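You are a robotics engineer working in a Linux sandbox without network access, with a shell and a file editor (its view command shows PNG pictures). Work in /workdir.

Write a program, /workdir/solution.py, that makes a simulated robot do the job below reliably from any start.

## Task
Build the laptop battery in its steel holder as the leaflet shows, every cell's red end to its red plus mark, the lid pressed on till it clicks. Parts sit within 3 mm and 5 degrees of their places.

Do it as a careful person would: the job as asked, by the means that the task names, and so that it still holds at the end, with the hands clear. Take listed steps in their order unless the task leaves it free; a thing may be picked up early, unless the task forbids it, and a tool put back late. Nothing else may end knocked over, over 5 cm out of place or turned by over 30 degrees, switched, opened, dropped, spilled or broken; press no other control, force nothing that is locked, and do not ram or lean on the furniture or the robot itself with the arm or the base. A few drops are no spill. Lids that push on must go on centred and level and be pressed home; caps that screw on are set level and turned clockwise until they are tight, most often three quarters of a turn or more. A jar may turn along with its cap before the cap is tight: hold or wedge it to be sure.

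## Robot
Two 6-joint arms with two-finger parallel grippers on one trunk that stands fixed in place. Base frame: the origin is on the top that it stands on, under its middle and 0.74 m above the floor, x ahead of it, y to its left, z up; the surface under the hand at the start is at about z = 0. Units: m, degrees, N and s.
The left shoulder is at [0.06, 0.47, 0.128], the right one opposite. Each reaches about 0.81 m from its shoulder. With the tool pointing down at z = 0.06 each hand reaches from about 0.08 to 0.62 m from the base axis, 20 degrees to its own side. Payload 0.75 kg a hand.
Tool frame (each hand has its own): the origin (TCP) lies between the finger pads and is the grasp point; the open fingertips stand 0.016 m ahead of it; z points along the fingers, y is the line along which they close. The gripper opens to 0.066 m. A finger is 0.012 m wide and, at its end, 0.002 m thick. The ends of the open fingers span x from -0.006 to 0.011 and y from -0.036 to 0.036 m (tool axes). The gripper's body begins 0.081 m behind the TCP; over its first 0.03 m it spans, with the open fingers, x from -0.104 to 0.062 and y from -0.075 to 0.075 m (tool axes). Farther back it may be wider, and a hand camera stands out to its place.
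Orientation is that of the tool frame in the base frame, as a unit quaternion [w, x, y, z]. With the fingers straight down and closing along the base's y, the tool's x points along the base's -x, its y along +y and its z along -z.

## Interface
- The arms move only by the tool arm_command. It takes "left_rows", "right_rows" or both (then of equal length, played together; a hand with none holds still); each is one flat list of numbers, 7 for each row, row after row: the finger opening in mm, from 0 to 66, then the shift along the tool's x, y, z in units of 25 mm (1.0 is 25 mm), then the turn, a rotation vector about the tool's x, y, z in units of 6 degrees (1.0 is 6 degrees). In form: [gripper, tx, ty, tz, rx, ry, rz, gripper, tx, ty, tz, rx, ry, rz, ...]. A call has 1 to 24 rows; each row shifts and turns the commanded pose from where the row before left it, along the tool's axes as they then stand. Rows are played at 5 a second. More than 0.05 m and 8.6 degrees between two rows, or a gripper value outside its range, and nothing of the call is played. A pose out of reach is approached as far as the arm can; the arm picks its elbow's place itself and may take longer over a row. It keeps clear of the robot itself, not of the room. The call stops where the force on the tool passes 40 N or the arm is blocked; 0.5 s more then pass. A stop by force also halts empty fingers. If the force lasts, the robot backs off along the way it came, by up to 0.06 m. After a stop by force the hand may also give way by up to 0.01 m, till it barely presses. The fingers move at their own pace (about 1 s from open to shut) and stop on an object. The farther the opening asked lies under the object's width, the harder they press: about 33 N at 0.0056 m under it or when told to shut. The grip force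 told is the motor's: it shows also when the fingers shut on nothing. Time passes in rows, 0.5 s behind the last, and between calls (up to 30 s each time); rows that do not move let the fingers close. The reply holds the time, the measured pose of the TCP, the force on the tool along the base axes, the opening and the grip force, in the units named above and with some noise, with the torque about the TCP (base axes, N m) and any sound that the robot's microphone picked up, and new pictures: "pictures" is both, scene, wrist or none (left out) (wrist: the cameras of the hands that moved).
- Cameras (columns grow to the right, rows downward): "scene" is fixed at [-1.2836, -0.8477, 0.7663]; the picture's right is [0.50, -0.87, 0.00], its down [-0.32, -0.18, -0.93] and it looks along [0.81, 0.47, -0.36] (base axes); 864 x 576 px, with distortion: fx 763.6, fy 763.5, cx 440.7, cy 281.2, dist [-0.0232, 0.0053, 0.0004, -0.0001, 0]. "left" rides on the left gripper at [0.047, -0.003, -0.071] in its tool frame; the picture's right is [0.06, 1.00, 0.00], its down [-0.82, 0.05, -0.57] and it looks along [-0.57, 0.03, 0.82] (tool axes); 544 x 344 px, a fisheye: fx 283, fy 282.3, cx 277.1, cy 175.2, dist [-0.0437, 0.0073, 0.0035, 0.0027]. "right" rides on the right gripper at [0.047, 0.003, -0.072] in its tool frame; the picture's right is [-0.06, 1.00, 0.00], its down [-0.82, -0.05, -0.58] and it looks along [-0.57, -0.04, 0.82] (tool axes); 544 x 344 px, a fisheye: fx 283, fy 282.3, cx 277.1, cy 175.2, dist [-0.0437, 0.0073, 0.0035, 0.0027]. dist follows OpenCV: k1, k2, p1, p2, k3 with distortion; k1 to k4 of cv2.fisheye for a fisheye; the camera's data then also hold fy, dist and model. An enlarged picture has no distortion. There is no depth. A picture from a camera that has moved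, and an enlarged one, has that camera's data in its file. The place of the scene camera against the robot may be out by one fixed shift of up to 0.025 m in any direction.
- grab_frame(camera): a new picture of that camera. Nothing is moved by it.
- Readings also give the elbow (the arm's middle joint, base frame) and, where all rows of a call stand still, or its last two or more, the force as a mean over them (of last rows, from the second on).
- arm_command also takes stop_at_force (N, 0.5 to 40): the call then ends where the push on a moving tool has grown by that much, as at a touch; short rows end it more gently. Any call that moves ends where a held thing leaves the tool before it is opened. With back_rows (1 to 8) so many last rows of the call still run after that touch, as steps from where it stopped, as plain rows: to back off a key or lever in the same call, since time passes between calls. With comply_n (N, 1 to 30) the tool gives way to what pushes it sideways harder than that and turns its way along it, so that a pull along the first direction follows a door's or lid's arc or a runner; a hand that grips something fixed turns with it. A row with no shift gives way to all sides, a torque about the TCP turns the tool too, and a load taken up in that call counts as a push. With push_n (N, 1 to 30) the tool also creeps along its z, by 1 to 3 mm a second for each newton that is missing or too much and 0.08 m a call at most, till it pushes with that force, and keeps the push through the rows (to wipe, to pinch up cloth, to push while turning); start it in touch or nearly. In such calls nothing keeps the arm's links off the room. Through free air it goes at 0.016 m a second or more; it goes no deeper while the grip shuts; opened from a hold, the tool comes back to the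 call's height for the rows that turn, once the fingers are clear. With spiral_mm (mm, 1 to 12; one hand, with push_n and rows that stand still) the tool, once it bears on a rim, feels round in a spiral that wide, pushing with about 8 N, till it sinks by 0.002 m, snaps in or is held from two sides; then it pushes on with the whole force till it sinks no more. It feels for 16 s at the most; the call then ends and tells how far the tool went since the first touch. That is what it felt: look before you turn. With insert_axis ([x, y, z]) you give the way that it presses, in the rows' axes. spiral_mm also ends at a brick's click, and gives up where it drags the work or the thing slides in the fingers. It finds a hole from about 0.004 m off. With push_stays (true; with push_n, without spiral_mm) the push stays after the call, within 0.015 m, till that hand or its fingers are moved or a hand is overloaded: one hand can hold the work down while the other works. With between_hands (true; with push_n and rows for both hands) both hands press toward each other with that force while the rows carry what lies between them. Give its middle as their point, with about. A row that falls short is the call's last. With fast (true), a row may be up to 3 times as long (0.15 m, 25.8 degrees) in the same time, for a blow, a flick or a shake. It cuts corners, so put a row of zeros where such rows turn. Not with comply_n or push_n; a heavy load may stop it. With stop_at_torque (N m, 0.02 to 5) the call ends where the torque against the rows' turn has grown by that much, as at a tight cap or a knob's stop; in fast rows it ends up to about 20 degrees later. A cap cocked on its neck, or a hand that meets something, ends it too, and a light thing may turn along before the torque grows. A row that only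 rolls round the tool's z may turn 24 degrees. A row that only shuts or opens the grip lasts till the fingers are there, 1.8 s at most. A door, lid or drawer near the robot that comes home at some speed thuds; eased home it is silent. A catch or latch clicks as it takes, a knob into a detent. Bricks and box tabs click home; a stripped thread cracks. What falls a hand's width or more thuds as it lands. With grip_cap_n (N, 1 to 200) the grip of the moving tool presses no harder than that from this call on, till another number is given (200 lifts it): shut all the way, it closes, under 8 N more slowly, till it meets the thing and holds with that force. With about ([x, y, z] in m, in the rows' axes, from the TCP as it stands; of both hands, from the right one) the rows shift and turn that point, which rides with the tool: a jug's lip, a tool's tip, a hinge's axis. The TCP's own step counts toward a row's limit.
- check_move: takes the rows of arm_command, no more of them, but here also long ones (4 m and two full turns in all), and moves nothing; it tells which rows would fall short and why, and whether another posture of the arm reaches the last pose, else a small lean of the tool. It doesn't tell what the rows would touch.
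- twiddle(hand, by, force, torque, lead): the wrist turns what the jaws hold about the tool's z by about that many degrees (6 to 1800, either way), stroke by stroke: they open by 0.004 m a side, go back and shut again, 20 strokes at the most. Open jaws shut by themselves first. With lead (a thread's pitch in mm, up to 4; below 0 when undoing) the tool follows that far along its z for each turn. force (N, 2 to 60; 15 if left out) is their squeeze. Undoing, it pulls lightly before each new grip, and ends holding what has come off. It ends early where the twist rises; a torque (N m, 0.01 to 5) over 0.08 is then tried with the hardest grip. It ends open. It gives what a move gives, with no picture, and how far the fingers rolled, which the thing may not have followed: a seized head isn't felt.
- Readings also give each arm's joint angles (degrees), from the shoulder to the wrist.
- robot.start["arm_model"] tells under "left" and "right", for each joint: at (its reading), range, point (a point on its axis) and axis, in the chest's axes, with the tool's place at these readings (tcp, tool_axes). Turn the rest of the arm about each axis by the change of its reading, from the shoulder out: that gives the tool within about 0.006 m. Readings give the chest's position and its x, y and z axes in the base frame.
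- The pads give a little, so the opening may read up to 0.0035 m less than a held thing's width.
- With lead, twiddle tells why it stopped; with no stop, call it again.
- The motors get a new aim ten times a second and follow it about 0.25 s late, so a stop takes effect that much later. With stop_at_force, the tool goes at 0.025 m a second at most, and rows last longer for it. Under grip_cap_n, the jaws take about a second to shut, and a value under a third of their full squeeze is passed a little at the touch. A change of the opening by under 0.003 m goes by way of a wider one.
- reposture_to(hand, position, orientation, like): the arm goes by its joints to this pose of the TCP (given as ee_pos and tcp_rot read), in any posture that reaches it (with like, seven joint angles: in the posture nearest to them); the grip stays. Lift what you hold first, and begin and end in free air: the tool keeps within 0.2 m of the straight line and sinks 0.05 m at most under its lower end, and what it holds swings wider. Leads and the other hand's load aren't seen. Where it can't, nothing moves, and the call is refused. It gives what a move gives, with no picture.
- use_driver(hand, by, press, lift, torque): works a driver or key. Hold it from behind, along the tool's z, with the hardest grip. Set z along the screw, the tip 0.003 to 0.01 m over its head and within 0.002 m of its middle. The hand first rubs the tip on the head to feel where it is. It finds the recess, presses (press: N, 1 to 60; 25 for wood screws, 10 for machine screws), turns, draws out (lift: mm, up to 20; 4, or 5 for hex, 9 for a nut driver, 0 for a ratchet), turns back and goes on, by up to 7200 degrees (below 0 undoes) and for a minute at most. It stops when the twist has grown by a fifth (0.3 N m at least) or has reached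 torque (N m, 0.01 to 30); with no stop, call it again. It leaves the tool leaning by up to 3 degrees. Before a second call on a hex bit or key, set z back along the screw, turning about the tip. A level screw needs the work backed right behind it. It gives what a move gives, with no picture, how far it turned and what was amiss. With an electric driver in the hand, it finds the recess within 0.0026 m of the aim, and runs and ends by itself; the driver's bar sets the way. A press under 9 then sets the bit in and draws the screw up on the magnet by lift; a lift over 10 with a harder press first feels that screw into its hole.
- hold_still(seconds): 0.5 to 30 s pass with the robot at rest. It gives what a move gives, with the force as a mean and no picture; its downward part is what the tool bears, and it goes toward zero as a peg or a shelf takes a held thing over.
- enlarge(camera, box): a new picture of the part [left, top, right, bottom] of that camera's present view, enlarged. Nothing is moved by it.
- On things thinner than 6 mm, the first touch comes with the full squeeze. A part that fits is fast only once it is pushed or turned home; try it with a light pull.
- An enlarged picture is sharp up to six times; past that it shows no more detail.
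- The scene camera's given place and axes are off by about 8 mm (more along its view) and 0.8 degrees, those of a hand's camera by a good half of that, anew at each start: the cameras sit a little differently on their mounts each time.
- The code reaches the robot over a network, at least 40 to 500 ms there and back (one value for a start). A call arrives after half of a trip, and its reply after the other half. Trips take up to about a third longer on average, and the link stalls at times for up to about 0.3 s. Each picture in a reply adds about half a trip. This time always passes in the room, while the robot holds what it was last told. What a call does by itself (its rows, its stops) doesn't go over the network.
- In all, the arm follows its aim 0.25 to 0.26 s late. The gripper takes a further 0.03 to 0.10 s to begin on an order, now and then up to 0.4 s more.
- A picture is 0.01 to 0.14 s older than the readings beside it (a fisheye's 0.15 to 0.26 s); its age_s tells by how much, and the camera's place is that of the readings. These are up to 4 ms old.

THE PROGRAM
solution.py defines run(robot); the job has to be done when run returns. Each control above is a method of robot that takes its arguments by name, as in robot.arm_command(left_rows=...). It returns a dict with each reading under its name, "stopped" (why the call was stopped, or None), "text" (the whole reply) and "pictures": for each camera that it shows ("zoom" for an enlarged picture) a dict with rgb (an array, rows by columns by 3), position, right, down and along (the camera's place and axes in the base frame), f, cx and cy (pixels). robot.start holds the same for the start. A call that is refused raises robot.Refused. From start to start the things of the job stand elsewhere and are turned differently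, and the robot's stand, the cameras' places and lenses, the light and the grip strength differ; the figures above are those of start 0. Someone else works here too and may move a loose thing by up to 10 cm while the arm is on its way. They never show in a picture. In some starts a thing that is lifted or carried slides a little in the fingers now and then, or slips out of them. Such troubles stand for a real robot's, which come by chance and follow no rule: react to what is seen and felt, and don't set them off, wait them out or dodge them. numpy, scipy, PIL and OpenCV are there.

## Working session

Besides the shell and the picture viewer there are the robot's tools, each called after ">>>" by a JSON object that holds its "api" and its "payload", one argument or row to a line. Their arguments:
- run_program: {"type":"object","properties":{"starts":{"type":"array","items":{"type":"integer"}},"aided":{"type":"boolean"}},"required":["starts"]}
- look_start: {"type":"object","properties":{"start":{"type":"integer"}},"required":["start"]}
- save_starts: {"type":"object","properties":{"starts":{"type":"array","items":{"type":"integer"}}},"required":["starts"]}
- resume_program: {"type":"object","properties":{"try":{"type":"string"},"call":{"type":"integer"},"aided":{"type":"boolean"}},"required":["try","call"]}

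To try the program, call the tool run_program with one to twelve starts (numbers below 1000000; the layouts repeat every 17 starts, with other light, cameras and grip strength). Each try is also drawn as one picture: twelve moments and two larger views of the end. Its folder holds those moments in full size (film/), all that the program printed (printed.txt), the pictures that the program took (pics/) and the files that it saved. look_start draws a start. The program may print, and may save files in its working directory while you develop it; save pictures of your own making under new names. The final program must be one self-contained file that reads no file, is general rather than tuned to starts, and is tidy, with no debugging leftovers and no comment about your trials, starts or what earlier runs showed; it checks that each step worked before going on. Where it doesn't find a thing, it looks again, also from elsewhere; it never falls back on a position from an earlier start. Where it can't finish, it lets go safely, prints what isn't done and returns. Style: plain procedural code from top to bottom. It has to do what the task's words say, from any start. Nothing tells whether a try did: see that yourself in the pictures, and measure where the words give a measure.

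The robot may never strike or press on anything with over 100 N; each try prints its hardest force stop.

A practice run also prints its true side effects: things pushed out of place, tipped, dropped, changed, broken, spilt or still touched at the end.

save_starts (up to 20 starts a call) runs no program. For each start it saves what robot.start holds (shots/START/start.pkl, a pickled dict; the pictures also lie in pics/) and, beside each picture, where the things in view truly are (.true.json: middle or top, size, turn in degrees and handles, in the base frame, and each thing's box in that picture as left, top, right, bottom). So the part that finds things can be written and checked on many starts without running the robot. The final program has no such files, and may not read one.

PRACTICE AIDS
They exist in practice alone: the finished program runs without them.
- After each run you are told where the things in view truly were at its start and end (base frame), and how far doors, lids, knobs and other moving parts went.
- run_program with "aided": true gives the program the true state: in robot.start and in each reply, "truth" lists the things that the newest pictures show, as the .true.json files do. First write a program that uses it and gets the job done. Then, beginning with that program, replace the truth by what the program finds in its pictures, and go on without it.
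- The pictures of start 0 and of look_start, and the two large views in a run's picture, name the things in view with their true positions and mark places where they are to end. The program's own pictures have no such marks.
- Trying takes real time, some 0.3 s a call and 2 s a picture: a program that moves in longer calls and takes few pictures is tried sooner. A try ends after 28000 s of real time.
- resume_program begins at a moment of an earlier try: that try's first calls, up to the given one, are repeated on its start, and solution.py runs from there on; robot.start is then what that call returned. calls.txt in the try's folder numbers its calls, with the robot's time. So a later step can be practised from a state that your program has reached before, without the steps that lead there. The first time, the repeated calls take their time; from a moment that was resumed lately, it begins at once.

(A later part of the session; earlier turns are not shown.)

```bash
cd /workdir && cat src/d_task.py
```

```text
# ---------------------------------------------------------------- finding things

SHOWN = 0.35  # the least score at which a thing counts as seen
# For each kind: the height of its tell-tale colours, those colours, the height of its origin and the least score in a map.
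LOOKS = {"shell": (5, ("red", "black"), 0, 0.35), "lid": (10, ("black",), 0, 0.4), "rack": (5, ("tan",), 0, 0.35),
         "cell": (15, ("green", "red"), 14, 0.4)}


def new_arm(robot, side, built):
    """An arm's state. Each arm keeps its own map of the things; both share the list of parts that are built in."""
    sign = 1 if side == "left" else -1
    arm = {"robot": robot, "side": side, "sign": sign, "shoulder": np.array([60.0, 470 * sign, 128]), "reply": robot.start,
           "errors": np.zeros(6), "strain": np.zeros(6), "opening": 66, "held": None, "things": {}, "built": built}
    picture = robot.start["pictures"][side]
    camera = pose(*1000 * np.array(picture["position"]))
    camera[:3, :3] = Rotation.from_matrix(np.c_[picture["right"], picture["down"], picture["along"]]).as_matrix()
    arm["eye"] = inv(read_pose(arm)) @ camera
    return arm


def look(arm, zoom=0, toward=None):
    """A view from the hand's camera; zoom adds an enlargement, that many pixels wide, round a point."""
    play(arm, rest(arm, 2), pictures="wrist")
    pictures, hand = [arm["reply"]["pictures"][arm["side"]]], hand_pose(arm)
    if zoom:
        middle = project(pictures[0], moved(inv(hand @ arm["eye"]), [toward]))[0]
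        left, top = np.clip(middle - zoom / 2, 0, np.array(pictures[0]["rgb"].shape[1::-1]) - zoom).astype(int).tolist()
        pictures.append(arm["robot"].enlarge(camera=arm["side"], box=[left, top, left + zoom, top + zoom])["pictures"]["zoom"])
    gap = GRIPS[kind(arm["held"])]["width"] if arm["held"] else arm["opening"]
    return {"pictures": pictures, "hand": hand, "camera": hand @ arm["eye"], "joints": joints_at(arm, read_pose(arm)),
            "others": [(inv(arm["eye"]), fingers(gap))]}


def measure(view, things, names, doubt, *searches, riders=()):
    """Corrects the poses of the named things, as one rigid group, if the view shows them; tells how plainly it does.

    doubt and each search hold three shifts and three turns along the axes of the first thing.
    Riders go along with the group and hide parts of it.
    """
    first, lens = things[names[0]], inv(view["camera"])
    model = [(inv(first) @ things[name], SHAPES[kind(name)]) for name in names]
    model += [(inv(first) @ things[name], [dict(body, tint="hidden") for body in SHAPES[kind(name)]]) for name in riders]
    names = [*names, *riders]
    view = dict(view, others=view["others"] + [(lens @ things[name], SHAPES[kind(name)]) for name in things if name not in names])
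    guess = np.eye(4)
    for spans in searches:
        guess = guess @ from_twist(scan(view, model, lens @ first @ guess, spans, norm((lens @ first)[:3, 3]) / 100))
    found = first @ from_twist(fit([view], model, lambda _, x: lens @ first @ from_twist(x), doubt, to_twist(guess), (5, 3, 3, 2)))
    score = shown(view, model, lens @ found)
    if score > SHOWN:
        things.update({name: found @ place for name, (place, _) in zip(names, model)})
    return score


def find_fingers(arm):
    """Corrects where the camera sits on the hand, from its view of the open fingers."""
    view = dict(look(arm, 250, moved(hand_pose(arm), (0, 0, 5))), others=[])
    model, frame = [(np.eye(4), fingertips(66))], inv(arm["eye"])
    guess = scan(view, model, frame, (16, 16, 18, 0, 0, 0), 1.3)
    found = frame @ from_twist(fit([view], model, lambda _, x: frame @ from_twist(x), (8, 8, 8, 0.3, 0.3, 0.3), guess, (4, 3, 2)))
    if shown(view, model, found) < 0.6:
        return False
    arm["eye"] = inv(found)
    return True


def find_holder(arm):
    """The holder's rough pose, and the views from above that it took to find it."""
    views = []
    travel(arm, pose(z=110) @ hub(arm))
    for x, y in ((160, 30), (230, 70), (150, 120), (160, -60)):
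        go(arm, pose(x, y * arm["sign"], 180, -90 * arm["sign"], 15 + y / 10))
        views.append(look(arm))
        if arm["held"]:
            views[-1]["others"].append((inv(arm["eye"]) @ arm["grasp"], SHAPES[kind(arm["held"])]))
        score, holder = match(views, SHAPES["holder"], 14, ("blue", "yellow"), (150, 0), 170, 1)[0]
        if score > 0.6:
            return holder, views
    raise RuntimeError("the holder was not found")


def calibrate(arm):
    """Finds the holder, and the errors of the arm's joints from views of it."""
    holder, views = find_holder(arm)
    views = views[-1:]

    def placed(view, x):
        camera = hand_at(arm, view["joints"] + x[:6]) @ pose(pitch=x[6], roll=x[7]) @ arm["eye"]
        return inv(camera) @ holder @ pose(x[8], x[9], 0, x[10])

    model, doubt = [(np.eye(4), SHAPES["holder"])], (0.7, 1, 1, 3, 2, 3, 0.4, 0.4, 30, 30, 6)
    x = fit(views, model, placed, doubt, np.r_[arm["errors"], np.zeros(5)], (14, 10, 6, 3))
    fingers_found = False
    for spot in (pose(10, 0, 110), pose(20, 0, 45), pose(-45, 0, 55), pose(0, 0, 75, 60 * arm["sign"])):
        arm["errors"] = x[:6]
        go(arm, holder @ pose(x[8], x[9]) @ facing(arm, holder) @ spot)
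        fingers_found = fingers_found or find_fingers(arm)
        views.append(look(arm))
        x = fit(views, model, placed, doubt, x, (24, 16, 10, 6, 3, 2))
        if min(shown(view, model, placed(view, x)) for view in views) < 0.6:
            raise RuntimeError("the holder is not where it was seen")
    if not fingers_found:
        raise RuntimeError(f"the {arm['side']} camera does not show its fingers")
    arm["errors"], arm["eye"] = x[:6], pose(pitch=x[6], roll=x[7]) @ arm["eye"]
    arm["things"]["holder"] = holder @ pose(x[8], x[9], 0, x[10])


def survey(arm):
    """Views that cover the table on the arm's side."""
    views = []
    arm["opening"] = 66
    travel(arm, pose(z=110) @ hub(arm))
    for x, y in ((220, 250), (170, 330), (60, 270), (170, 130), (150, 30)):
        go(arm, pose(x, y * arm["sign"], 200, -90 * arm["sign"], min(20, 10 + y / 10)))
        views.append(look(arm))
    return views


def confirm(views, wanted, spot):
    """The score and the pose of a thing near that spot, in the view that shows most of it."""
    model = [(spot, SHAPES[wanted])]
    view = max(views, key=lambda view: len(outline(view["pictures"][0], inv(view["camera"]), model, view["others"])["points"]))
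    tries = []
    for yaw in (0, 180) if wanted in ("lid", "rack") else (0,):
        group = {wanted: spot @ pose(yaw=yaw)}
        if wanted == "rack":
            group["board"] = group["rack"] @ RACKED["board"]
        tries.append((measure(view, group, list(group), (8, 8, 2, 0.5, 0.5, 4), (9, 9, 0, 0, 0, 4)), group[wanted]))
    return max(tries, key=lambda found: found[0])


def spot_things(arm, views, wanted):
    """The poses of the loose things of that kind that the views show, the plainest first."""
    height, tints, base, least = LOOKS[wanted]
    found = match(views, SHAPES[wanted], height, tints, (140, 170 * arm["sign"]), 320, 9 if wanted == "cell" else 4)
    found = [confirm(views, wanted, pose(z=base) @ spot) for score, spot in found if score > least]
    spots = [seat_of(arm, name) for name in arm["built"] if kind(name) == wanted]
    count = len(spots)
    for score, spot in sorted(found, key=lambda found: -found[0]):
        if score > 0.62 and all(norm(spot[:2, 3] - other[:2, 3]) > 14 for other in spots):
            spots.append(spot)
    return spots[count:]


def take_stock(arm):
    """Makes the arm's map of the loose things anew."""
    views, things = survey(arm), arm["things"]
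    loose = [name for name in SEATS if name not in arm["built"]]
    for name in loose + ["rack"]:
        things.pop(name, None)
    for wanted in LOOKS:
        names = [name for name in loose + ["rack"] * ("board" in loose) if kind(name) == wanted]
        if names:
            things.update(zip(names, sorted(spot_things(arm, views, wanted)[:len(names)], key=lambda spot: abs(spot[1, 3]))))
    if "rack" in things:
        things.update({name: things["rack"] @ RACKED[name] for name in loose if name in RACKED})


def seat_of(arm, name):
    return arm["things"]["holder"] @ SEATS[name]


def see_holder(arm, view, span=0, doubt=(4, 4, 1, 0.3, 0.3, 2)):
    """Corrects the pose of the holder and of what is built in; tells whether the view shows them."""
    things = dict(arm["things"], holder=level(arm["things"]["holder"]))
    things.update({name: things["holder"] @ SEATS[name] for name in arm["built"]})
    score = measure(view, things, ["holder"] + arm["built"][:1], doubt, (span, span, 0, 0, 0, span / 6), riders=arm["built"][1:])
    if score > 0.6:
        arm["things"].update(things)
    return score > 0.6


def see_held(arm, view):
    """Corrects how the held part lies in the fingers."""
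    name = arm["held"]
    held = {name: view["hand"] @ arm["grasp"]}
    measure(view, held, [name], *GRIPS[kind(name)]["slip"])
    arm["things"][name], arm["grasp"] = held[name], inv(view["hand"]) @ held[name]


# ---------------------------------------------------------------- taking a part

# For each kind: the hand's pose on it; the width held; the openings to take it and to let it go; the height over its
# seat at which it enters; the push that shows that it has landed; how it may move in the fingers and how it may lie
# in its seat (a doubt and a search for each); the width of the enlargements.
GRIPS = {"shell": {"hand": pose(z=6.5), "width": 55.3, "open": 66, "free": 66, "mouth": 8, "force": 6.5, "zoom": 0,
                   "slip": ((3, 0.2, 1.5, 1, 4, 1), (8, 0, 0, 0, 8, 0)), "play": ((2, 2, 2, 3, 2, 1), (3, 3, 4, 0, 0, 0))},
         "plate": {"hand": pose(z=11.5, yaw=90), "width": 3.6, "open": 16, "free": 30, "mouth": 10, "force": 3, "zoom": 190,
                   "slip": ((0.2, 3, 1, 2, 0.7, 0.7), (0, 9, 0, 0, 0, 0)), "play": ((1, 2, 2, 4, 4, 1), (3, 3, 4, 0, 0, 0))},
         "board": {"hand": pose(0, 2.4, 11.8), "width": 6.4, "open": 18, "free": 22, "mouth": 10, "force": 3.5, "zoom": 190,
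                   "slip": ((3, 0.2, 1, 1, 0.05, 1), (8, 0, 0, 0, 0, 0)), "play": ((2, 1, 2, 4, 1, 1), (3, 2, 4, 0, 0, 0))},
         "cell": {"hand": pose(z=-2), "width": 18, "open": 25, "free": 21.5, "mouth": 0, "force": 6.5, "zoom": 190,
                  "slip": ((3, 0.2, 1.5, 0.01, 4, 1), (8, 0, 0, 0, 8, 0)), "play": ((0.02, 1, 4, 0.01, 8, 1), (0, 2, 7, 0, 12, 0))},
         "lid": {"hand": pose(z=7), "width": 59, "open": 66, "free": 66, "mouth": 7, "force": 5, "zoom": 0,
                 "slip": ((3, 0.2, 1.5, 1, 4, 1), (8, 0, 0, 0, 8, 0)), "play": ((2, 2, 2, 3, 2, 1), (3, 3, 4, 0, 0, 0))}}


def facing(arm, frame):
    """No turn or a half turn, whichever makes a hand lined up with the frame look away from its shoulder."""
    return pose(yaw=180 * (frame[1, 0] * arm["sign"] > 0))


def choose_grip(arm, name):
    """The hand's pose on the part, and the roll about the part's x that keeps the hand clear of its own shoulder."""
    grip, things = GRIPS[kind(name)]["hand"], arm["things"]
    if kind(name) == "plate":
        return grip, 0
    grip = grip @ facing(arm, things["holder"])
    if kind(name) != "cell":
        return grip, 0
    away = outward(arm, things[name][:3, 3])
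    pitch_sign, roll_sign = np.sign(away @ things[name][:3, 0]), -np.sign(away @ things[name][:3, 1])
    for pitch, roll in ((0, 0), (0, 8), (0, 14), (0, 19), (15, 14), (15, 19), (0, 23), (28, 14), (28, 19), (15, 23), (28, 23), (0, 27),
                        (15, 27), (0, 31), (0, 35), (0, 40)):
        leaning = pose(z=-2 + roll / 16 + pitch / 15, pitch=pitch * pitch_sign) @ facing(arm, things["holder"])
        part = pose(*-3 * away) @ things[name] @ pose(roll=roll * roll_sign)
        if in_reach(arm, route(arm, part @ pose(z=35) @ leaning) + [part @ leaning]):
            return leaning, roll * roll_sign
    raise RuntimeError(f"{name} is out of reach")


def holds(arm):
    width = GRIPS[kind(arm["held"])]["width"]
    return width - 2.4 < 1000 * reading(arm, "opening") < width + 1.5


def draw_out(arm):
    """Slides a long part out from under the arm's foot, just above the table."""
    hand = hand_pose(arm)
    for shift in range(0, 100, 5):
        shoulder = moved(inv(hand @ pose(shift)), arm["shoulder"])
        if norm(np.maximum(np.abs(shoulder[:2]) - (109, 30), 0)) > 125:
            break
    if shift:
        go(arm, hand @ pose(6, 0, 14, pitch=-3), hand @ pose(shift + 3, 0, 14, pitch=-3), stride=8)


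def is_near(first, second, distance):
    return norm(first[:3, 3] - second[:3, 3]) < distance


def pick(arm, name):
    spec, things = GRIPS[kind(name)], arm["things"]
    group = [other for other in RACKED if "rack" in things and other in things and is_near(things[other], things["rack"] @ RACKED[other], 10)]
    group = ["rack"] + group if name in group else [name]
    grip, roll = choose_grip(arm, name)
    arm["opening"] = max(spec["open"], 45)
    travel(arm, things[name] @ pose(roll=roll) @ pose(z=55) @ grip)
    if measure(look(arm), things, group, (8, 8, 3, 0.4, 0.4, 4), (15, 15, 0, 0, 0, 6)) < 0.55:
        raise RuntimeError(f"{name} is not where it was seen")
    go(arm, things[name] @ pose(roll=roll) @ pose(z=24) @ grip)
    view = look(arm, spec["zoom"] and 210, things[name][:3, 3])
    if measure(view, things, group, (2, 2, 2, 0.4, 0.4, 1), (3, 3, 0, 0, 0, 0)) < 0.55:
        raise RuntimeError(f"{name} is not where it was seen")
    if name == "board":
        measure(view, things, [name], (2, 1, 0.5, 1, 0.1, 1), (5, 0, 0, 0, 0, 0))
    arm["opening"] = min(spec["open"], spec["free"]) if is_near(things[name], seat_of(arm, name), 15) else spec["open"]
    part = things[name] @ pose(roll=roll)
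    height = glide(arm, part @ grip, part[:3, 2], force=4)
    ease(arm)
    set_opening(arm, 0)
    arm["held"], arm["grasp"] = name, inv(grip) @ pose(z=-height)
    if not holds(arm):
        raise RuntimeError(f"{name} was not gripped")
    if spec["width"] > 50:
        draw_out(arm)
    rise(arm, 15)


# ---------------------------------------------------------------- building a part in

def off_seat(arm, name):
    return to_twist(inv(seat_of(arm, name)) @ arm["things"][name])


def over_seat(arm, height):
    return pose(z=height) @ seat_of(arm, arm["held"]) @ inv(arm["grasp"])


def look_at_held(arm):
    view = look(arm, GRIPS[kind(arm["held"])]["zoom"], moved(hand_pose(arm), (-15, 0, -5)))
    see_held(arm, view)
    return view


def bring(arm):
    """Carries the held part over its seat, and follows the holder if it has been moved."""
    wide = GRIPS[kind(arm["held"])]["width"] > 50
    for _ in range(3):
        known = arm["things"]["holder"]
        beside = pose(70 if known[0, 3] < 180 else -70, 75 * arm["sign"]) if wide else np.eye(4)
        travel(arm, beside @ over_seat(arm, 48))
        view = look(arm)
        see_held(arm, view)
        if see_holder(arm, view, 14):
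            print("holder shift", to_twist(inv(known) @ arm["things"]["holder"]).round(1))
            if wide and is_near(known, arm["things"]["holder"], 5) and arm.get("sure", True):
                arm["things"]["holder"] = known
            return
        arm["things"]["holder"], arm["sure"] = find_holder(arm)[0], False
    raise RuntimeError("the holder is not where it was seen")


def lower(arm):
    """Lowers the held part into its seat; tells whether it went in."""
    name = arm["held"]
    spec = GRIPS[kind(name)]
    go(arm, over_seat(arm, 32 if kind(name) == "cell" else 27), stride=10)
    view = look_at_held(arm)
    if spec["width"] < 50:
        see_holder(arm, view)
    height = glide(arm, over_seat(arm, 0), mouth=spec["mouth"], force=spec["force"], beyond=3)
    if kind(name) != "cell":
        return height < (5 if name == "lid" else 2.8)
    look_at_held(arm)
    off = off_seat(arm, name)
    print(name, "held", off.round(1))
    if off[2] > 9.5 or abs(off[4]) > 12:
        return False
    ease(arm)
    slide(arm, np.sign(off[4]) * seat_of(arm, name)[:3, 0], 3.5)
    return True


def let_go(arm):
    """Opens the fingers and lifts them; if they wedge between walls, it first takes the part a little higher."""
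    opening = GRIPS[kind(arm["held"])]["free"]
    ease(arm, 1.5)
    for _ in range(3):
        set_opening(arm, opening)
        if 1000 * reading(arm, "opening") > opening - 1.3:
            break
        set_opening(arm, 0)
        slide(arm, np.array([0, 0, 1.0]), 2)
    else:
        set_opening(arm, opening)
    arm["held"] = None
    rise(arm, 25)


def lean_of(arm, view, name):
    """How far the top of a plate is from over its slot, along the holder's x; zero if the view does not show it."""
    things = dict(arm["things"], **{name: seat_of(arm, name)})
    measure(view, things, [name], (1, 1, 0.02, 0.02, 6, 0.5), (4, 0, 0, 0, 0, 0))
    return moved(inv(seat_of(arm, name)) @ things[name], (0, 0, 17))[0]


def straighten(arm, name):
    """Pushes a leaning plate upright with the edge of one finger, between the rows of cells."""
    arm["opening"] = 66
    turn = facing(arm, arm["things"]["holder"])
    for _ in range(5):
        travel(arm, arm["things"]["holder"] @ pose(67 * np.sign(SEATS[name][0, 3]), 0, 55) @ turn)
        view = look(arm, 220, seat_of(arm, name)[:3, 3])
        if not see_holder(arm, view, 6):
            raise RuntimeError("the holder is not where it was seen")
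        lean = lean_of(arm, view, name)
        print(name, "lean", lean)
        if abs(lean) < 1.3:
            return
        side, seat = np.sign(lean), seat_of(arm, name)
        start = seat @ pose(17 * side, 34.5, 13.5) @ turn
        go(arm, pose(z=22) @ start)
        glide(arm, start, force=3)
        ease(arm)
        for _ in range(30):
            gap = side * moved(inv(seat), hand_pose(arm)[:3, 3])[0] - 7.5
            if gap < 3:
                lean = side * lean_of(arm, look(arm), name)
                print("gap", gap, "lean", lean)
                if gap < -1 or lean < 0.9:
                    break
            inch(arm, start, -side * seat[:3, 0], 1.5 if gap > 4.5 else 0.6)
        go(arm, seat @ pose(24 * side, 34.5, 17) @ turn, stride=4)
        rise(arm, 20)
    raise RuntimeError(f"{name} does not stay upright")


def right_board(arm):
    """Tips the board's top toward the cells, which levers its foot to the back of the slot, where it stands upright."""
    arm["opening"] = 66
    grip = pose(0, -2.5, 26.5) @ facing(arm, arm["things"]["holder"])
    travel(arm, pose(z=25) @ arm["things"]["holder"] @ grip)
    see_holder(arm, look(arm), 0, (0.3, 4, 1, 0.3, 0.3, 1))
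    glide(arm, arm["things"]["holder"] @ grip, force=3)
    ease(arm)
    set_opening(arm, 47, grip_cap_n=4)
    squeezed = 1000 * reading(arm, "opening") < 49
    set_opening(arm, 66, grip_cap_n=200)
    rise(arm, 20)
    if not squeezed:
        raise RuntimeError("the board could not be set upright")


def inspect(arm, name):
    """Looks slantwise at the part just let go; tells whether it sits in its seat, and gives the view."""
    things = arm["things"]
    arm["opening"] = 66
    go(arm, put_at(hand_pose(arm), seat_of(arm, name)[:3, 3] * (1, 1, 0) + (0, 0, 58)) @ pose(-5 if kind(name) == "plate" else -45))
    things[name] = seat_of(arm, name)
    view = look(arm, GRIPS[kind(name)]["zoom"] and 220, things[name][:3, 3])
    see_holder(arm, view, 3)
    things[name] = seat_of(arm, name)
    score = measure(view, things, [name], *GRIPS[kind(name)]["play"])
    points = np.vstack([body["points"] for body in SHAPES[kind(name)]])
    raised = (moved(inv(seat_of(arm, name)) @ things[name], points) - points)[:, 2].max()
    print(name, "seated", round(score, 2), off_seat(arm, name).round(1), round(raised, 1))
    return score > 0.5 and raised < 3.3, view


def place(arm, name):
    bring(arm)
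    for _ in range(6):
        if lower(arm):
            break
        ease(arm)
        rise(arm, 30)
    else:
        raise RuntimeError(f"{name} does not go in")
    let_go(arm)
    return inspect(arm, name)


def assemble(arms, names):
    for name in names:
        arm = arms[int((arms[0]["things"]["holder"][1, 0] < 0) != (kind(name) == "cell"))]
        park(arms[arm is arms[0]])
        for _ in range(4):
            if name not in arm["things"]:
                take_stock(arm)
            if name == "lid":
                arm["opening"] = 66
                travel(arm, arm["things"]["holder"] @ facing(arm, arm["things"]["holder"]) @ pose(-67, 0, 58))
                see_holder(arm, look(arm), 14)
            pick(arm, name)
            seated, view = place(arm, name)
            if seated:
                break
        arm["built"].append(name)
        for plate in ("plate 1", "plate 2"):
            if plate in arm["built"] and name != "lid":
                lean = lean_of(arm, view, plate)
                print(plate, "lean", lean)
                if abs(lean) > 1.3:
                    straighten(arm, plate)


def run(robot):
    built = []
    arms = [new_arm(robot, side, built) for side in ("left", "right")]
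    for arm in arms:
        go(arm, pose(220, 330 * arm["sign"], 210, 0), pose(220, 330 * arm["sign"], 200, -90 * arm["sign"]))
    for arm in arms:
        park(arms[arm is arms[0]])
        calibrate(arm)
    assemble(arms, list(SEATS))
```

```bash
cd /workdir/src && ls && cat build.sh && cat a_geometry.py && cat z_dev.py && cat mk.py && cat e3.py
```

```text
_state.py
a_geometry.py
b_vision.py
bt.py
build.sh
c_motion.py
d_task.py
dims.py
e1.py
e2.py
e3.py
gl.py
jt.py
main.py
mk.py
rp.py
st.py
t1.py
t2.py
t3.py
t4.py
tr.py
v.py
z_dev.py
#!/bin/sh
cd /workdir/src && cat a_geometry.py b_vision.py c_motion.py d_task.py > main.py && cat main.py "$@" > ../solution.py && python3 -m py_compile ../solution.py
"""Build the six-cell laptop battery in its steel holder, guided by the two hand cameras.

Lengths are in mm and angles in degrees. A pose is a 4 x 4 matrix in the base frame. A thing's x
points to the battery's plus end, its y to the rear and its z up. A hand's origin lies between the
ends of its fingers; its z points up the fingers, and its x is the way its camera looks.
"""
import cv2
import numpy as np
from numpy.linalg import inv, norm
from scipy.ndimage import gaussian_filter1d
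from scipy.spatial import ConvexHull
from scipy.spatial.transform import Rotation


# ---------------------------------------------------------------- poses

def pose(x=0.0, y=0.0, z=0.0, yaw=0.0, pitch=0.0, roll=0.0):
    out = np.eye(4)
    out[:3, :3] = Rotation.from_euler("ZYX", [yaw, pitch, roll], degrees=True).as_matrix()
    out[:3, 3] = x, y, z
    return out


def from_twist(twist):
    out = np.eye(4)
    out[:3, :3] = Rotation.from_rotvec(twist[3:], degrees=True).as_matrix()
    out[:3, 3] = twist[:3]
    return out


def to_twist(frame):
    return np.r_[frame[:3, 3], Rotation.from_matrix(frame[:3, :3]).as_rotvec(degrees=True)]


def moved(frame, points):
    return np.asarray(points, float) @ frame[:3, :3].T + frame[:3, 3]


def put_at(frame, point):
    return pose(*(point - frame[:3, 3])) @ frame


def yaw_of(frame):
    return np.degrees(np.arctan2(frame[1, 0], frame[0, 0]))


def level(frame, z=0.0):
    return pose(frame[0, 3], frame[1, 3], z, yaw_of(frame))


def unit(vectors):
    return vectors / (norm(vectors, axis=-1, keepdims=True) + 1e-12)


# ---------------------------------------------------------------- shapes of the things

def solid(points, tint):
    """A convex body of one colour, with its faces and the edges between them."""
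    points = np.array(points, float)
    hull = ConvexHull(points)
    ends, sides = [], []
    for i, neighbours in enumerate(hull.neighbors):
        for k, j in enumerate(neighbours):
            if i < j and hull.equations[i, :3] @ hull.equations[j, :3] < 0.9999:
                ends.append(np.delete(hull.simplices[i], k))
                sides.append(hull.equations[[i, j]])
    middle = points.mean(0)
    return {"points": points, "ends": np.array(ends), "sides": np.array(sides), "tint": tint, "middle": middle,
            "radius": norm(points - middle, axis=1).max(), "planes": np.unique(hull.equations.round(6), axis=0)}


def corners(xs, ys, zs):
    return [(x, y, z) for x in xs for y in ys for z in zs]


def box(xs, ys, zs, tint):
    return solid(corners(xs, ys, zs), tint)


def rod(profile, tint):
    angles = np.radians(np.arange(0, 360, 12))
    return solid([(x, radius * np.cos(a), radius * np.sin(a)) for x, radius in profile for a in angles], tint)


def holder_shape():
    shape = [box((-125, 125), (-48, 48), (0, 12), "steel"), box((-100, 100), (-46.8, -35.85), (12, 12.1), "yellow")]
    bar = [(0, 12), (0, 16.4), (1.8, 18.2), (4.5, 18.2), (4.5, 12)]
    for a in (-1, 1):
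        for b in (-1, 1):
            shape.append(solid([(a * (107.45 + d), b * y, z) for d, z in bar for y in (12.2, 28.45)], "blue"))
            shape.append(solid([(a * x, b * (28.35 + d), z) for d, z in bar for x in (91.8, 111.95)], "blue"))
    return shape


def shell_shape():
    shape = [box((-107, 107), (-27.6, 27.6), (0, 1.8), "black"), box((-105, 105), (15.7, 18), (1.8, 10.5), "black"),
             box((-105, 105), (-6.3, -3.8), (1.8, 10.5), "black"), box((-105.5, 105.5), (21.15, 25.7), (1.8, 9.1), "white")]
    wall = [(0, 0), (0, 11.6), (0.5, 12.1), (1.5, 12.1), (1.5, 0)]
    for a in (-1, 1):
        shape.append(solid([(x, a * (27.65 - d), z) for d, z in wall for x in (-106.5, 106.5)], "black"))
        shape.append(solid([(a * (107 - d), y, z) for d, z in wall for y in (-27.15, 27.15)], "black"))
        shape.append(box((a * 57.5, a * 105.5), (18, 21.15), (1.8, 9.1), "white"))
        shape += [box((a * PITCH / 2 + b * 2, a * PITCH / 2 + b * 3.3), (-26, 16), (1.8, 8), "black") for b in (-1, 1)]
    for x in (-PITCH, 0, PITCH):
        for y in (REAR_ROW, FRONT_ROW):
            shape += [box((x + 16.36, x + 30.92), (y - 6.4, y + 6.4), (1.8, 1.85), "red"),
                      box((x + 18.9, x + 28.27), (y - 0.2, y + 1.8), (1.8, 1.87), "white"),
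                      box((x + 22.55, x + 24.6), (y - 3.94, y + 5.54), (1.8, 1.87), "white"),
                      box((x - 27, x - 22.65), (y + 0.74, y + 2.8), (1.8, 1.87), "white")]
    return shape


def fingertips(opening):
    return [solid(corners((-5, 5), (a * (opening / 2 - 0.15), a * (opening / 2 + 1.45)), (0,))
                  + corners((-9, 14), (a * (opening / 2 + 2.4), a * (opening / 2 + 14.35)), (24,)), "black") for a in (-1, 1)]


def fingers(opening):
    """Somewhat more than what the fingers hide from their camera."""
    shape, y = [], opening / 2 - 0.2
    for a in (-1, 1):
        shape.append(solid(corners((-5.4, 5.4), (a * (y - 0.3), a * (y + 2)), (0,))
                           + corners((-16.5, 28.5), (a * (y + 5), a * (y + 36)), (56,)), "hidden"))
        shape.append(box((-16.5, 22.5), (a * (y + 8), a * (y + 45)), (41, 76), "hidden"))
    return shape


PITCH, REAR_ROW, FRONT_ROW = 72.38, 6.02, -16.12
SHAPES = {
    "holder": holder_shape(),
    "shell": shell_shape(),
    "rack": [box((-104, 104), (-29.6, 29.6), (0, 5), "tan"), box((-19, 99), (-4, 4), (5, 13), "tan"),
             box((-92.7, -83.7), (-24, 24), (5, 13), "tan"), box((-52.7, -43.7), (-24, 24), (5, 13), "tan")],
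    "plate": [box((-1.8, 1.8), (-19.8, 19.8), (15, 17), "ivory"), box((-0.8, 0.8), (-19.8, 19.8), (0, 4.5), "ivory"),
              box((-1.8, 1.8), (-19.8, -17.8), (4.5, 15), "ivory"), box((-1.8, 1.8), (17.8, 19.8), (4.5, 15), "ivory"),
              box((-1.8, 1.8), (-17.8, 17.8), (4.5, 15), "steel")],
    "board": [box((-55, 55), (-0.8, 0.8), (0, 16), "olive"), box((-13.1, 13.1), (0.8, 5.6), (10.2, 16.4), "blue")],
    "cell": [rod(((-32.3, 8.4), (-31.7, 9), (20.5, 9)), "green"), rod(((20.5, 9), (31, 9)), "red"),
             rod(((-32.45, 7.4), (-32.3, 7.4)), "metal")],
    "lid": [solid(corners((-109, 109), (-29.5, 29.5), (0, 13.7)) + corners((-108.7, 108.7), (-29.2, 29.2), (14,)), "black"),
            box((-49.2, 22.5), (-5.2, 4.6), (14, 14.1), "white")],
}

# The mix of red, green and blue that rises on entering a body of each tint.
CONTRAST = {"red": (1, -0.5, -0.5), "green": (-0.8, 1, -0.2), "blue": (-1, 0, 1), "yellow": (0.5, 0.5, -1), "tan": (1, 0, -1),
            "black": (-0.33, -0.33, -0.33), "white": (0, 0.5, 0.5), "ivory": (-0.5, 0, 1), "olive": (-1.2, 2, -0.8),
            "metal": (0.8, -1, 0.2)}
FAINT = ("metal", "olive")

# Where the parts stand in the parts rack, and where they belong on the holder, in the leaflet's order.
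RACKED = {"plate 1": pose(-88.2, 0, 5), "plate 2": pose(-48.2, 0, 5), "board": pose(40, 0.2, 5)}
SEATS = {"shell": pose(0, 0, 12), "plate 1": pose(-PITCH / 2, -5, 13.8), "plate 2": pose(PITCH / 2, -5, 13.8),
         "board": pose(0, 19.5, 13.8),
         "cell 1": pose(PITCH, REAR_ROW, 22.9), "cell 2": pose(0, REAR_ROW, 22.9), "cell 3": pose(-PITCH, REAR_ROW, 22.9),
         "cell 4": pose(PITCH, FRONT_ROW, 22.9), "cell 5": pose(0, FRONT_ROW, 22.9), "cell 6": pose(-PITCH, FRONT_ROW, 22.9),
         "lid": pose(0, 0, 20)}


def kind(name):
    return name.split()[0]




# ---- development only ----
import pickle as _pickle, re as _re, time as _time, traceback as _tb
np.set_printoptions(precision=2,suppress=True,linewidth=200)
_D={'n':0}
def _say(*a):
    if 'txt' in _D: print(_D['n'],*a,file=_D['txt'],flush=True)
def _strip(x):
    if isinstance(x,dict): return {k:_strip(v) for k,v in x.items() if k not in('rgb','robot')}
    if isinstance(x,(list,tuple)): return type(x)(_strip(v) for v in x)
    return x
def _put(x): _pickle.dump(_strip(x),_D['log']); _D['log'].flush()
class _Rec:
    def __init__(s,robot):
        s._r=robot; s.start=robot.start; s.Refused=robot.Refused; _put(('start',{},robot.start))
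    def __getattr__(s,n):
        f=getattr(s._r,n)
        def call(**k):
            _D['n']+=1
            try: r=f(**k)
            except s.Refused as e:
                _say('REFUSED',n,e); raise
            for c,p in r.get('pictures',{}).items(): p['file']='%03d_%s.png'%(_D['n'],c)
            x=[l for l in r['text'].split('\n') if not _re.match('left_|right_|chest|time_s|right joints allow|left joints allow|stops so far',l)]
            if x and n not in('enlarge','grab_frame','check_move'): _say('TEXT',r['stopped'],' | '.join(x)[:400])
            if 'truth' in r: _D['truth']=r['truth']
            _put((n,k,r)); return r
        return call
def _wrap(name,after,before=None):
    f=globals()[name]
    def g(*a,**k):
        b=before(*a,**k) if before else None; t=_time.process_time(); out=f(*a,**k); after(out,b,_time.process_time()-t,*a,**k); return out
    globals()[name]=g
def _m(out,b,t,view,things,names,doubt,*spans,riders=()):
    _put(('measure',dict(n=_D['n'],view=view,things=b,names=list(names),doubt=doubt,spans=spans,riders=list(riders),after=dict(things)),out))
    _say('measure',names[0],len(names),'%.2f'%out,to_twist(inv(b[names[0]])@things[names[0]]).round(1),'%.1fs'%t)
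def _note():
    if 'job' in _D: _put(('note',_D['job'],None))
def _state(about):
    T=_D.get('truth',[]); sh=[x for x in T if 'holder' in x['name']]; w=str(about).split()[0] if about else ''
    if not sh: return ''
    S=pose(*1000*np.array(sh[0]['centre']),sh[0]['yaw']); out=[]
    for x in T:
        p=moved(inv(S),1000*np.array(x['centre']))
        if w in x['name'] and about in SEATS and norm(p[:2]-SEATS[about][:2,3])<14: out.append('(%.0f,%.0f,z%.0f,t%d)'%(*(p[:2]-SEATS[about][:2,3]),1000*x['centre'][2],x['tilt']))
    return ' '.join(out)
_print=print
def print(*a,**k):
    if 'file' in k: _print(*a,**k)
    else: _say('PRINT',*[round(x,2) if isinstance(x,float) else x for x in a],'|',_state(a[0] if a else '')); _D.get('loud') and _print(*a)
_run=run
def run(robot):
    _D['log']=open('log.pkl','wb'); _D['txt']=open('dev.txt','w')
    _wrap('measure',_m,lambda view,things,*a,**k:dict(things))
    _wrap('match',lambda out,b,t,views,shape,h,tints,*a:(_put(('match',dict(views=views,args=(h,tints)+a),out)),_say('match',tints,[(round(float(s),2),int(p[0,3]),int(p[1,3]),int(yaw_of(p))) for s,p in out],'%.1fs'%t)))
    _wrap('calibrate',lambda out,b,t,arm:(_say('calibrate',arm['errors'],to_twist(arm['eye']@inv(b)),to_twist(arm['things']['holder']),'%.1fs'%t),_put(('arm',arm,None))),lambda arm:arm['eye'])
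    _wrap('slide',lambda out,b,t,arm,way,*a:_say('slide',_D['n']-b[0],'steps',(hand_pose(arm)-b[1])[:3,3].round(1),reading(arm,'contact_force')),lambda arm,*a:(_D['n'],hand_pose(arm)))
    _wrap('new_arm',lambda out,*a:_D.setdefault('job',[]).append(out))
    _wrap('glide',lambda out,b,t,arm,goal,*a,**k:(_put(('glide',dict(arm=arm,goal=goal,n0=b,n=_D['n']),out)),_say('glide',_D['n']-b,'steps h=%.1f'%out,to_twist(inv(goal)@hand_pose(arm)).round(1),reading(arm,'contact_force'))),lambda *a,**k:_D['n'])
    _wrap('set_opening',lambda out,b,t,arm,*a,**k:_say('opening',a,1000*reading(arm,'opening'),reading(arm,'grip_force')))
    for _n in ('pick','place'): _wrap(_n,lambda *a,**k:None,lambda arm,name,*a,_n=_n,**k:_say('==',_n,name,'t=',arm['reply']['time_s']))
    for _n in ('pick','place','park','lower'): _wrap(_n,lambda *a,**k:_note(),lambda *a,**k:_note())
    try: _run(_Rec(robot))
    except Exception: _say(_tb.format_exc()); _print('CRASH')
# usage: mk.py RUN CALL exp.py  -> dev solution with the state at that call embedded as ARMS, THINGS
from v import *
import base64, subprocess
L=load(sys.argv[1]); n=int(sys.argv[2]); arms={}; things={}; c=-1; job=None
for t,k,r in L:
    if t=='arm': arms[k['side']]=k
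    elif t=='glide': arms[k['arm']['side']]=k['arm']; last=k['arm']['side']
    elif t=='measure': things=k['after']
    elif t=='note': job=k; last=None
    elif t!='match':
        c+=1
        if c>n: break
def plain(x):
    if isinstance(x,np.ndarray): return 'np.array(%r)'%x.tolist()
    if isinstance(x,dict): return '{'+','.join('%r:%s'%(k,plain(v)) for k,v in x.items() if k!='reply')+'}'
    if isinstance(x,list): return '['+','.join(map(plain,x))+']'
    if isinstance(x,np.generic): return repr(x.item())
    return repr(x)
open('_state.py','w').write('\nARMS=%s\nTHINGS=%s\nJOB=%s\nLAST=%r\n'%(plain(arms),plain(things),plain(job),last)+'''
def _arms(robot):
    for a in ARMS.values(): a.update(robot=robot,reply=robot.start); _put(('arm',a,None))
    return ARMS
def _job(robot):
    built=JOB[0]['built']; _D['job']=JOB
    for a in JOB:
        if a['side']==LAST: a.update(ARMS[LAST])
        a.update(robot=robot,reply=robot.start,built=built); _put(('arm',a,None))
    return JOB
def _all(tag): _say(tag,' '.join(n[:2]+_state(n) for n in SEATS))
def _truth(arm,name):
    return [((1000*np.array(x['centre'])).round().tolist(),x['yaw'],x['tilt']) for x in arm['reply'].get('truth',[]) if name in x['name']]
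''')
subprocess.run(['./build.sh','z_dev.py','_state.py']+sys.argv[3:])
def _run(robot):
    arms=_job(robot); arm=arms[0]; arm['strain']=np.array([0,0,1.5,0,0,0])
    let_go(arm); _all('a'); inspect(arm,'cell 5'); arm['built'].append('cell 5')
    assemble(arms,['cell 6']); _all('b'); right_board(arm); _all('c')
    for p in('plate 1','plate 2'): straighten(arm,p)
    park(arm); arm=arms[1]; arm['opening']=66
    travel(arm, arm["things"]["holder"] @ facing(arm, arm["things"]["holder"]) @ pose(-67, 0, 58))
    see_holder(arm, look(arm), 14)
    pick(arm,'lid'); bring(arm); print(lower(arm)); _all('d')
```

```bash
cd /workdir/src && cat v.py tr.py bt.py st.py; ls ../runs; ls ../runs/021_start13 | head -30; ls ../shots
```

```text
import os; os.environ['OMP_NUM_THREADS']=os.environ['OPENBLAS_NUM_THREADS']='1'
from main import *
import main, pickle, sys, glob
np.set_printoptions(precision=2,suppress=True,linewidth=200)
def rundir(run):
    a,b=run.split(':'); return f'/workdir/runs/{int(a):03d}_start{b}'
def load(run):
    out=[]
    with open(rundir(run)+'/log.pkl','rb') as f:
        while True:
            try: out.append(pickle.load(f))
            except (EOFError,pickle.UnpicklingError): break
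    files=sorted((os.path.basename(f) for f in glob.glob(rundir(run)+'/pics/*.png')),key=lambda f:int(f.split('_')[0]))
    mine=[p['file'] for t,k,r in calls(out)[1:] for p in r.get('pictures',{}).values()]
    FILES[run]={}
    for cam in ('left','right','zoom','scene'):
        m=[f for f in mine if cam in f]; g=[f for f in files if cam in f]
        FILES[run].update(zip(m,g[len(g)-len(m):]))
    return out
FILES={}
def calls(L): return [l for l in L if l[0] not in('measure','match','arm','glide','note')]
def fill(run,view):
    for p in view['pictures']: p['rgb']=cv2.imread(rundir(run)+'/pics/'+FILES[run][p['file']])[...,::-1].copy()
    return view
def sheet(ims,cols,out='m1.png',scale=1):
    w=max(i.shape[1] for i in ims); rows=[]
    for k in range(0,len(ims),cols):
        g=ims[k:k+cols]; W=np.zeros((max(i.shape[0] for i in g),w*cols,3),np.uint8)
        for j,i in enumerate(g): W[:i.shape[0],j*w:j*w+i.shape[1]]=i
        rows.append(W)
    W=np.vstack(rows)
    if scale!=1: W=cv2.resize(W,None,fx=scale,fy=scale,interpolation=cv2.INTER_AREA if scale<1 else cv2.INTER_CUBIC)
    cv2.imwrite('/workdir/pics/'+out,W[...,::-1])
def bright(rgb,label):
    im=np.ascontiguousarray((255*(rgb/255)**.65).astype(np.uint8)); cv2.putText(im,label,(3,14),0,.5,(255,255,0),1,cv2.LINE_AA); return im
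def overlay(im,p,view,things,names):
    lens=inv(view['camera']); others=view['others']+[(lens@things[n],SHAPES[kind(n)]) for n in things if n not in names]
    b=outline(p,lens,[(things[n],SHAPES[kind(n)]) for n in names],others)
    if len(b['points'])<2: return
    find_edges(b,4); ok=(b['clear']>.2)&(norm(b['edges']-b['pixels'],axis=1)<1.6)
    for q,o in zip(b['pixels'],ok): cv2.circle(im,tuple(np.round(q*16).astype(int)),12,(0,255,0) if o else (255,0,255),-1,cv2.LINE_AA,4)
def images(run,ns,L=None):
    L=L or load(run); ims=[]
    for n in ns:
        for f in sorted(f for f in FILES[run] if f.startswith(f'{n:03d}_')):
            im=bright(cv2.imread(rundir(run)+'/pics/'+FILES[run][f])[...,::-1],f'{run} {n}'); done=set()
            for t,k,r in L[::-1]:
                if t=='measure':
                    for p in k['view']['pictures']:
                        if p['file']==os.path.basename(f) and not set(k['names'])<=done:
                            if not done: things=k['after']
                            fill(run,k['view']); overlay(im,p,k['view'],things,[m for m in k['names'] if m not in done and m in things]); done|=set(k['names'])
            ims.append(im)
    return ims
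if __name__=='__main__':
    ims=[]
    for a in sys.argv[1:]:
        if ':' in a: run=a; L=load(run)
        elif '-' in a: ims+=images(run,range(int(a.split('-')[0]),int(a.split('-')[1])+1),L)
        else: ims+=images(run,[int(a)],L)
    ims.sort(key=lambda i:i.shape[0]); sheet(ims,min(3,len(ims)))
from v import *
L=load(sys.argv[1]); C=calls(L); arms={k['side']:k for t,k,r in L if t=='arm'}
for n in range(int(sys.argv[2]),int(sys.argv[3])+1):
    t,k,r=C[n]
    if t=='arm_command':
        s='left' if 'left_rows' in k else 'right'; a=arms[s]; a['reply']=r; H=hand_pose(a); rows=np.reshape(k[s+'_rows'],(-1,7))
        print(n,s[0],r['time_s'],len(rows),(rows[:,1:4].sum(0)*25).round(1),'->',H[:3,3].round(1),Rotation.from_matrix(H[:3,:3]).as_euler('ZYX',degrees=True).round(1),'F',reading(a,'contact_force'),'g',round(1000*r[s+'_opening'],1))
    if len(sys.argv)>4 and r.get('pictures'): print('    ',[((1000*np.array(x['centre'])).round().tolist(),x['yaw'],x['tilt']) for x in r.get('truth',[]) if sys.argv[4] in x['name']])
# changes of one part's truth tilt/z over a run
from st import *
L=load(sys.argv[1]); C=calls(L); last=None; out=[]
for n,(t,k,r) in enumerate(C):
    s=[w for w in state(r).split() if w.startswith(sys.argv[2])]
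    key=[(int(w.split(',t')[1][:-1])//2,int(w.split(',z')[1].split(',')[0])//2) for w in s]
    if s and key!=last: out.append('%d:%s'%(n,''.join(w[2:] for w in s))); last=key
print(' '.join(out))
# truth of parts in the shell's frame at given calls (default: at each PRINT)
from v import *
def state(r):
    T=r.get('truth',[]); sh=[x for x in T if 'shell' in x['name']]
    if not sh: return ''
    S=pose(*1000*np.array(sh[0]['centre']),sh[0]['yaw']); out=[]
    for x in T:
        p=moved(inv(S),1000*np.array(x['centre']))
        if abs(p[0])<125 and abs(p[1])<48 and 'holder' not in x['name']:
            nm=[w for w in('shell','plate','board','cell','lid','rack','tray') if w in x['name']]
            out.append('%s(%.0f,%.0f,z%.0f,t%d)'%(nm[0][:2] if nm else x['name'],p[0],p[1],1000*x['centre'][2],x['tilt']))
    return ' '.join(out)
if __name__=='__main__':
    L=load(sys.argv[1]); C=calls(L)
    for n in sys.argv[2:]: print(n,state(C[int(n)][2]))
002_start3
003_start3
004_start3
005_start3
006_start3
006_start5
007_start3
008_start0
008_start1
008_start10
008_start2
008_start7
008_start9
009_start0
010_start0
010_start2
011_start0
012_start0
013_start0
013_start10
013_start2
013_start3
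013_start5
013_start7
013_start9
014_start0
014_start2
014_start9
015_start0
016_start0
017_start0
018_start0
018_start1
018_start13
018_start5
019_start13
020_start13
021_start13
calls.txt
dev.txt
film
film.png
log.pkl
pics
printed.txt
solution.py
0
1
10
11
12
13
14
15
16
2
3
4
5
6
7
8
9
```

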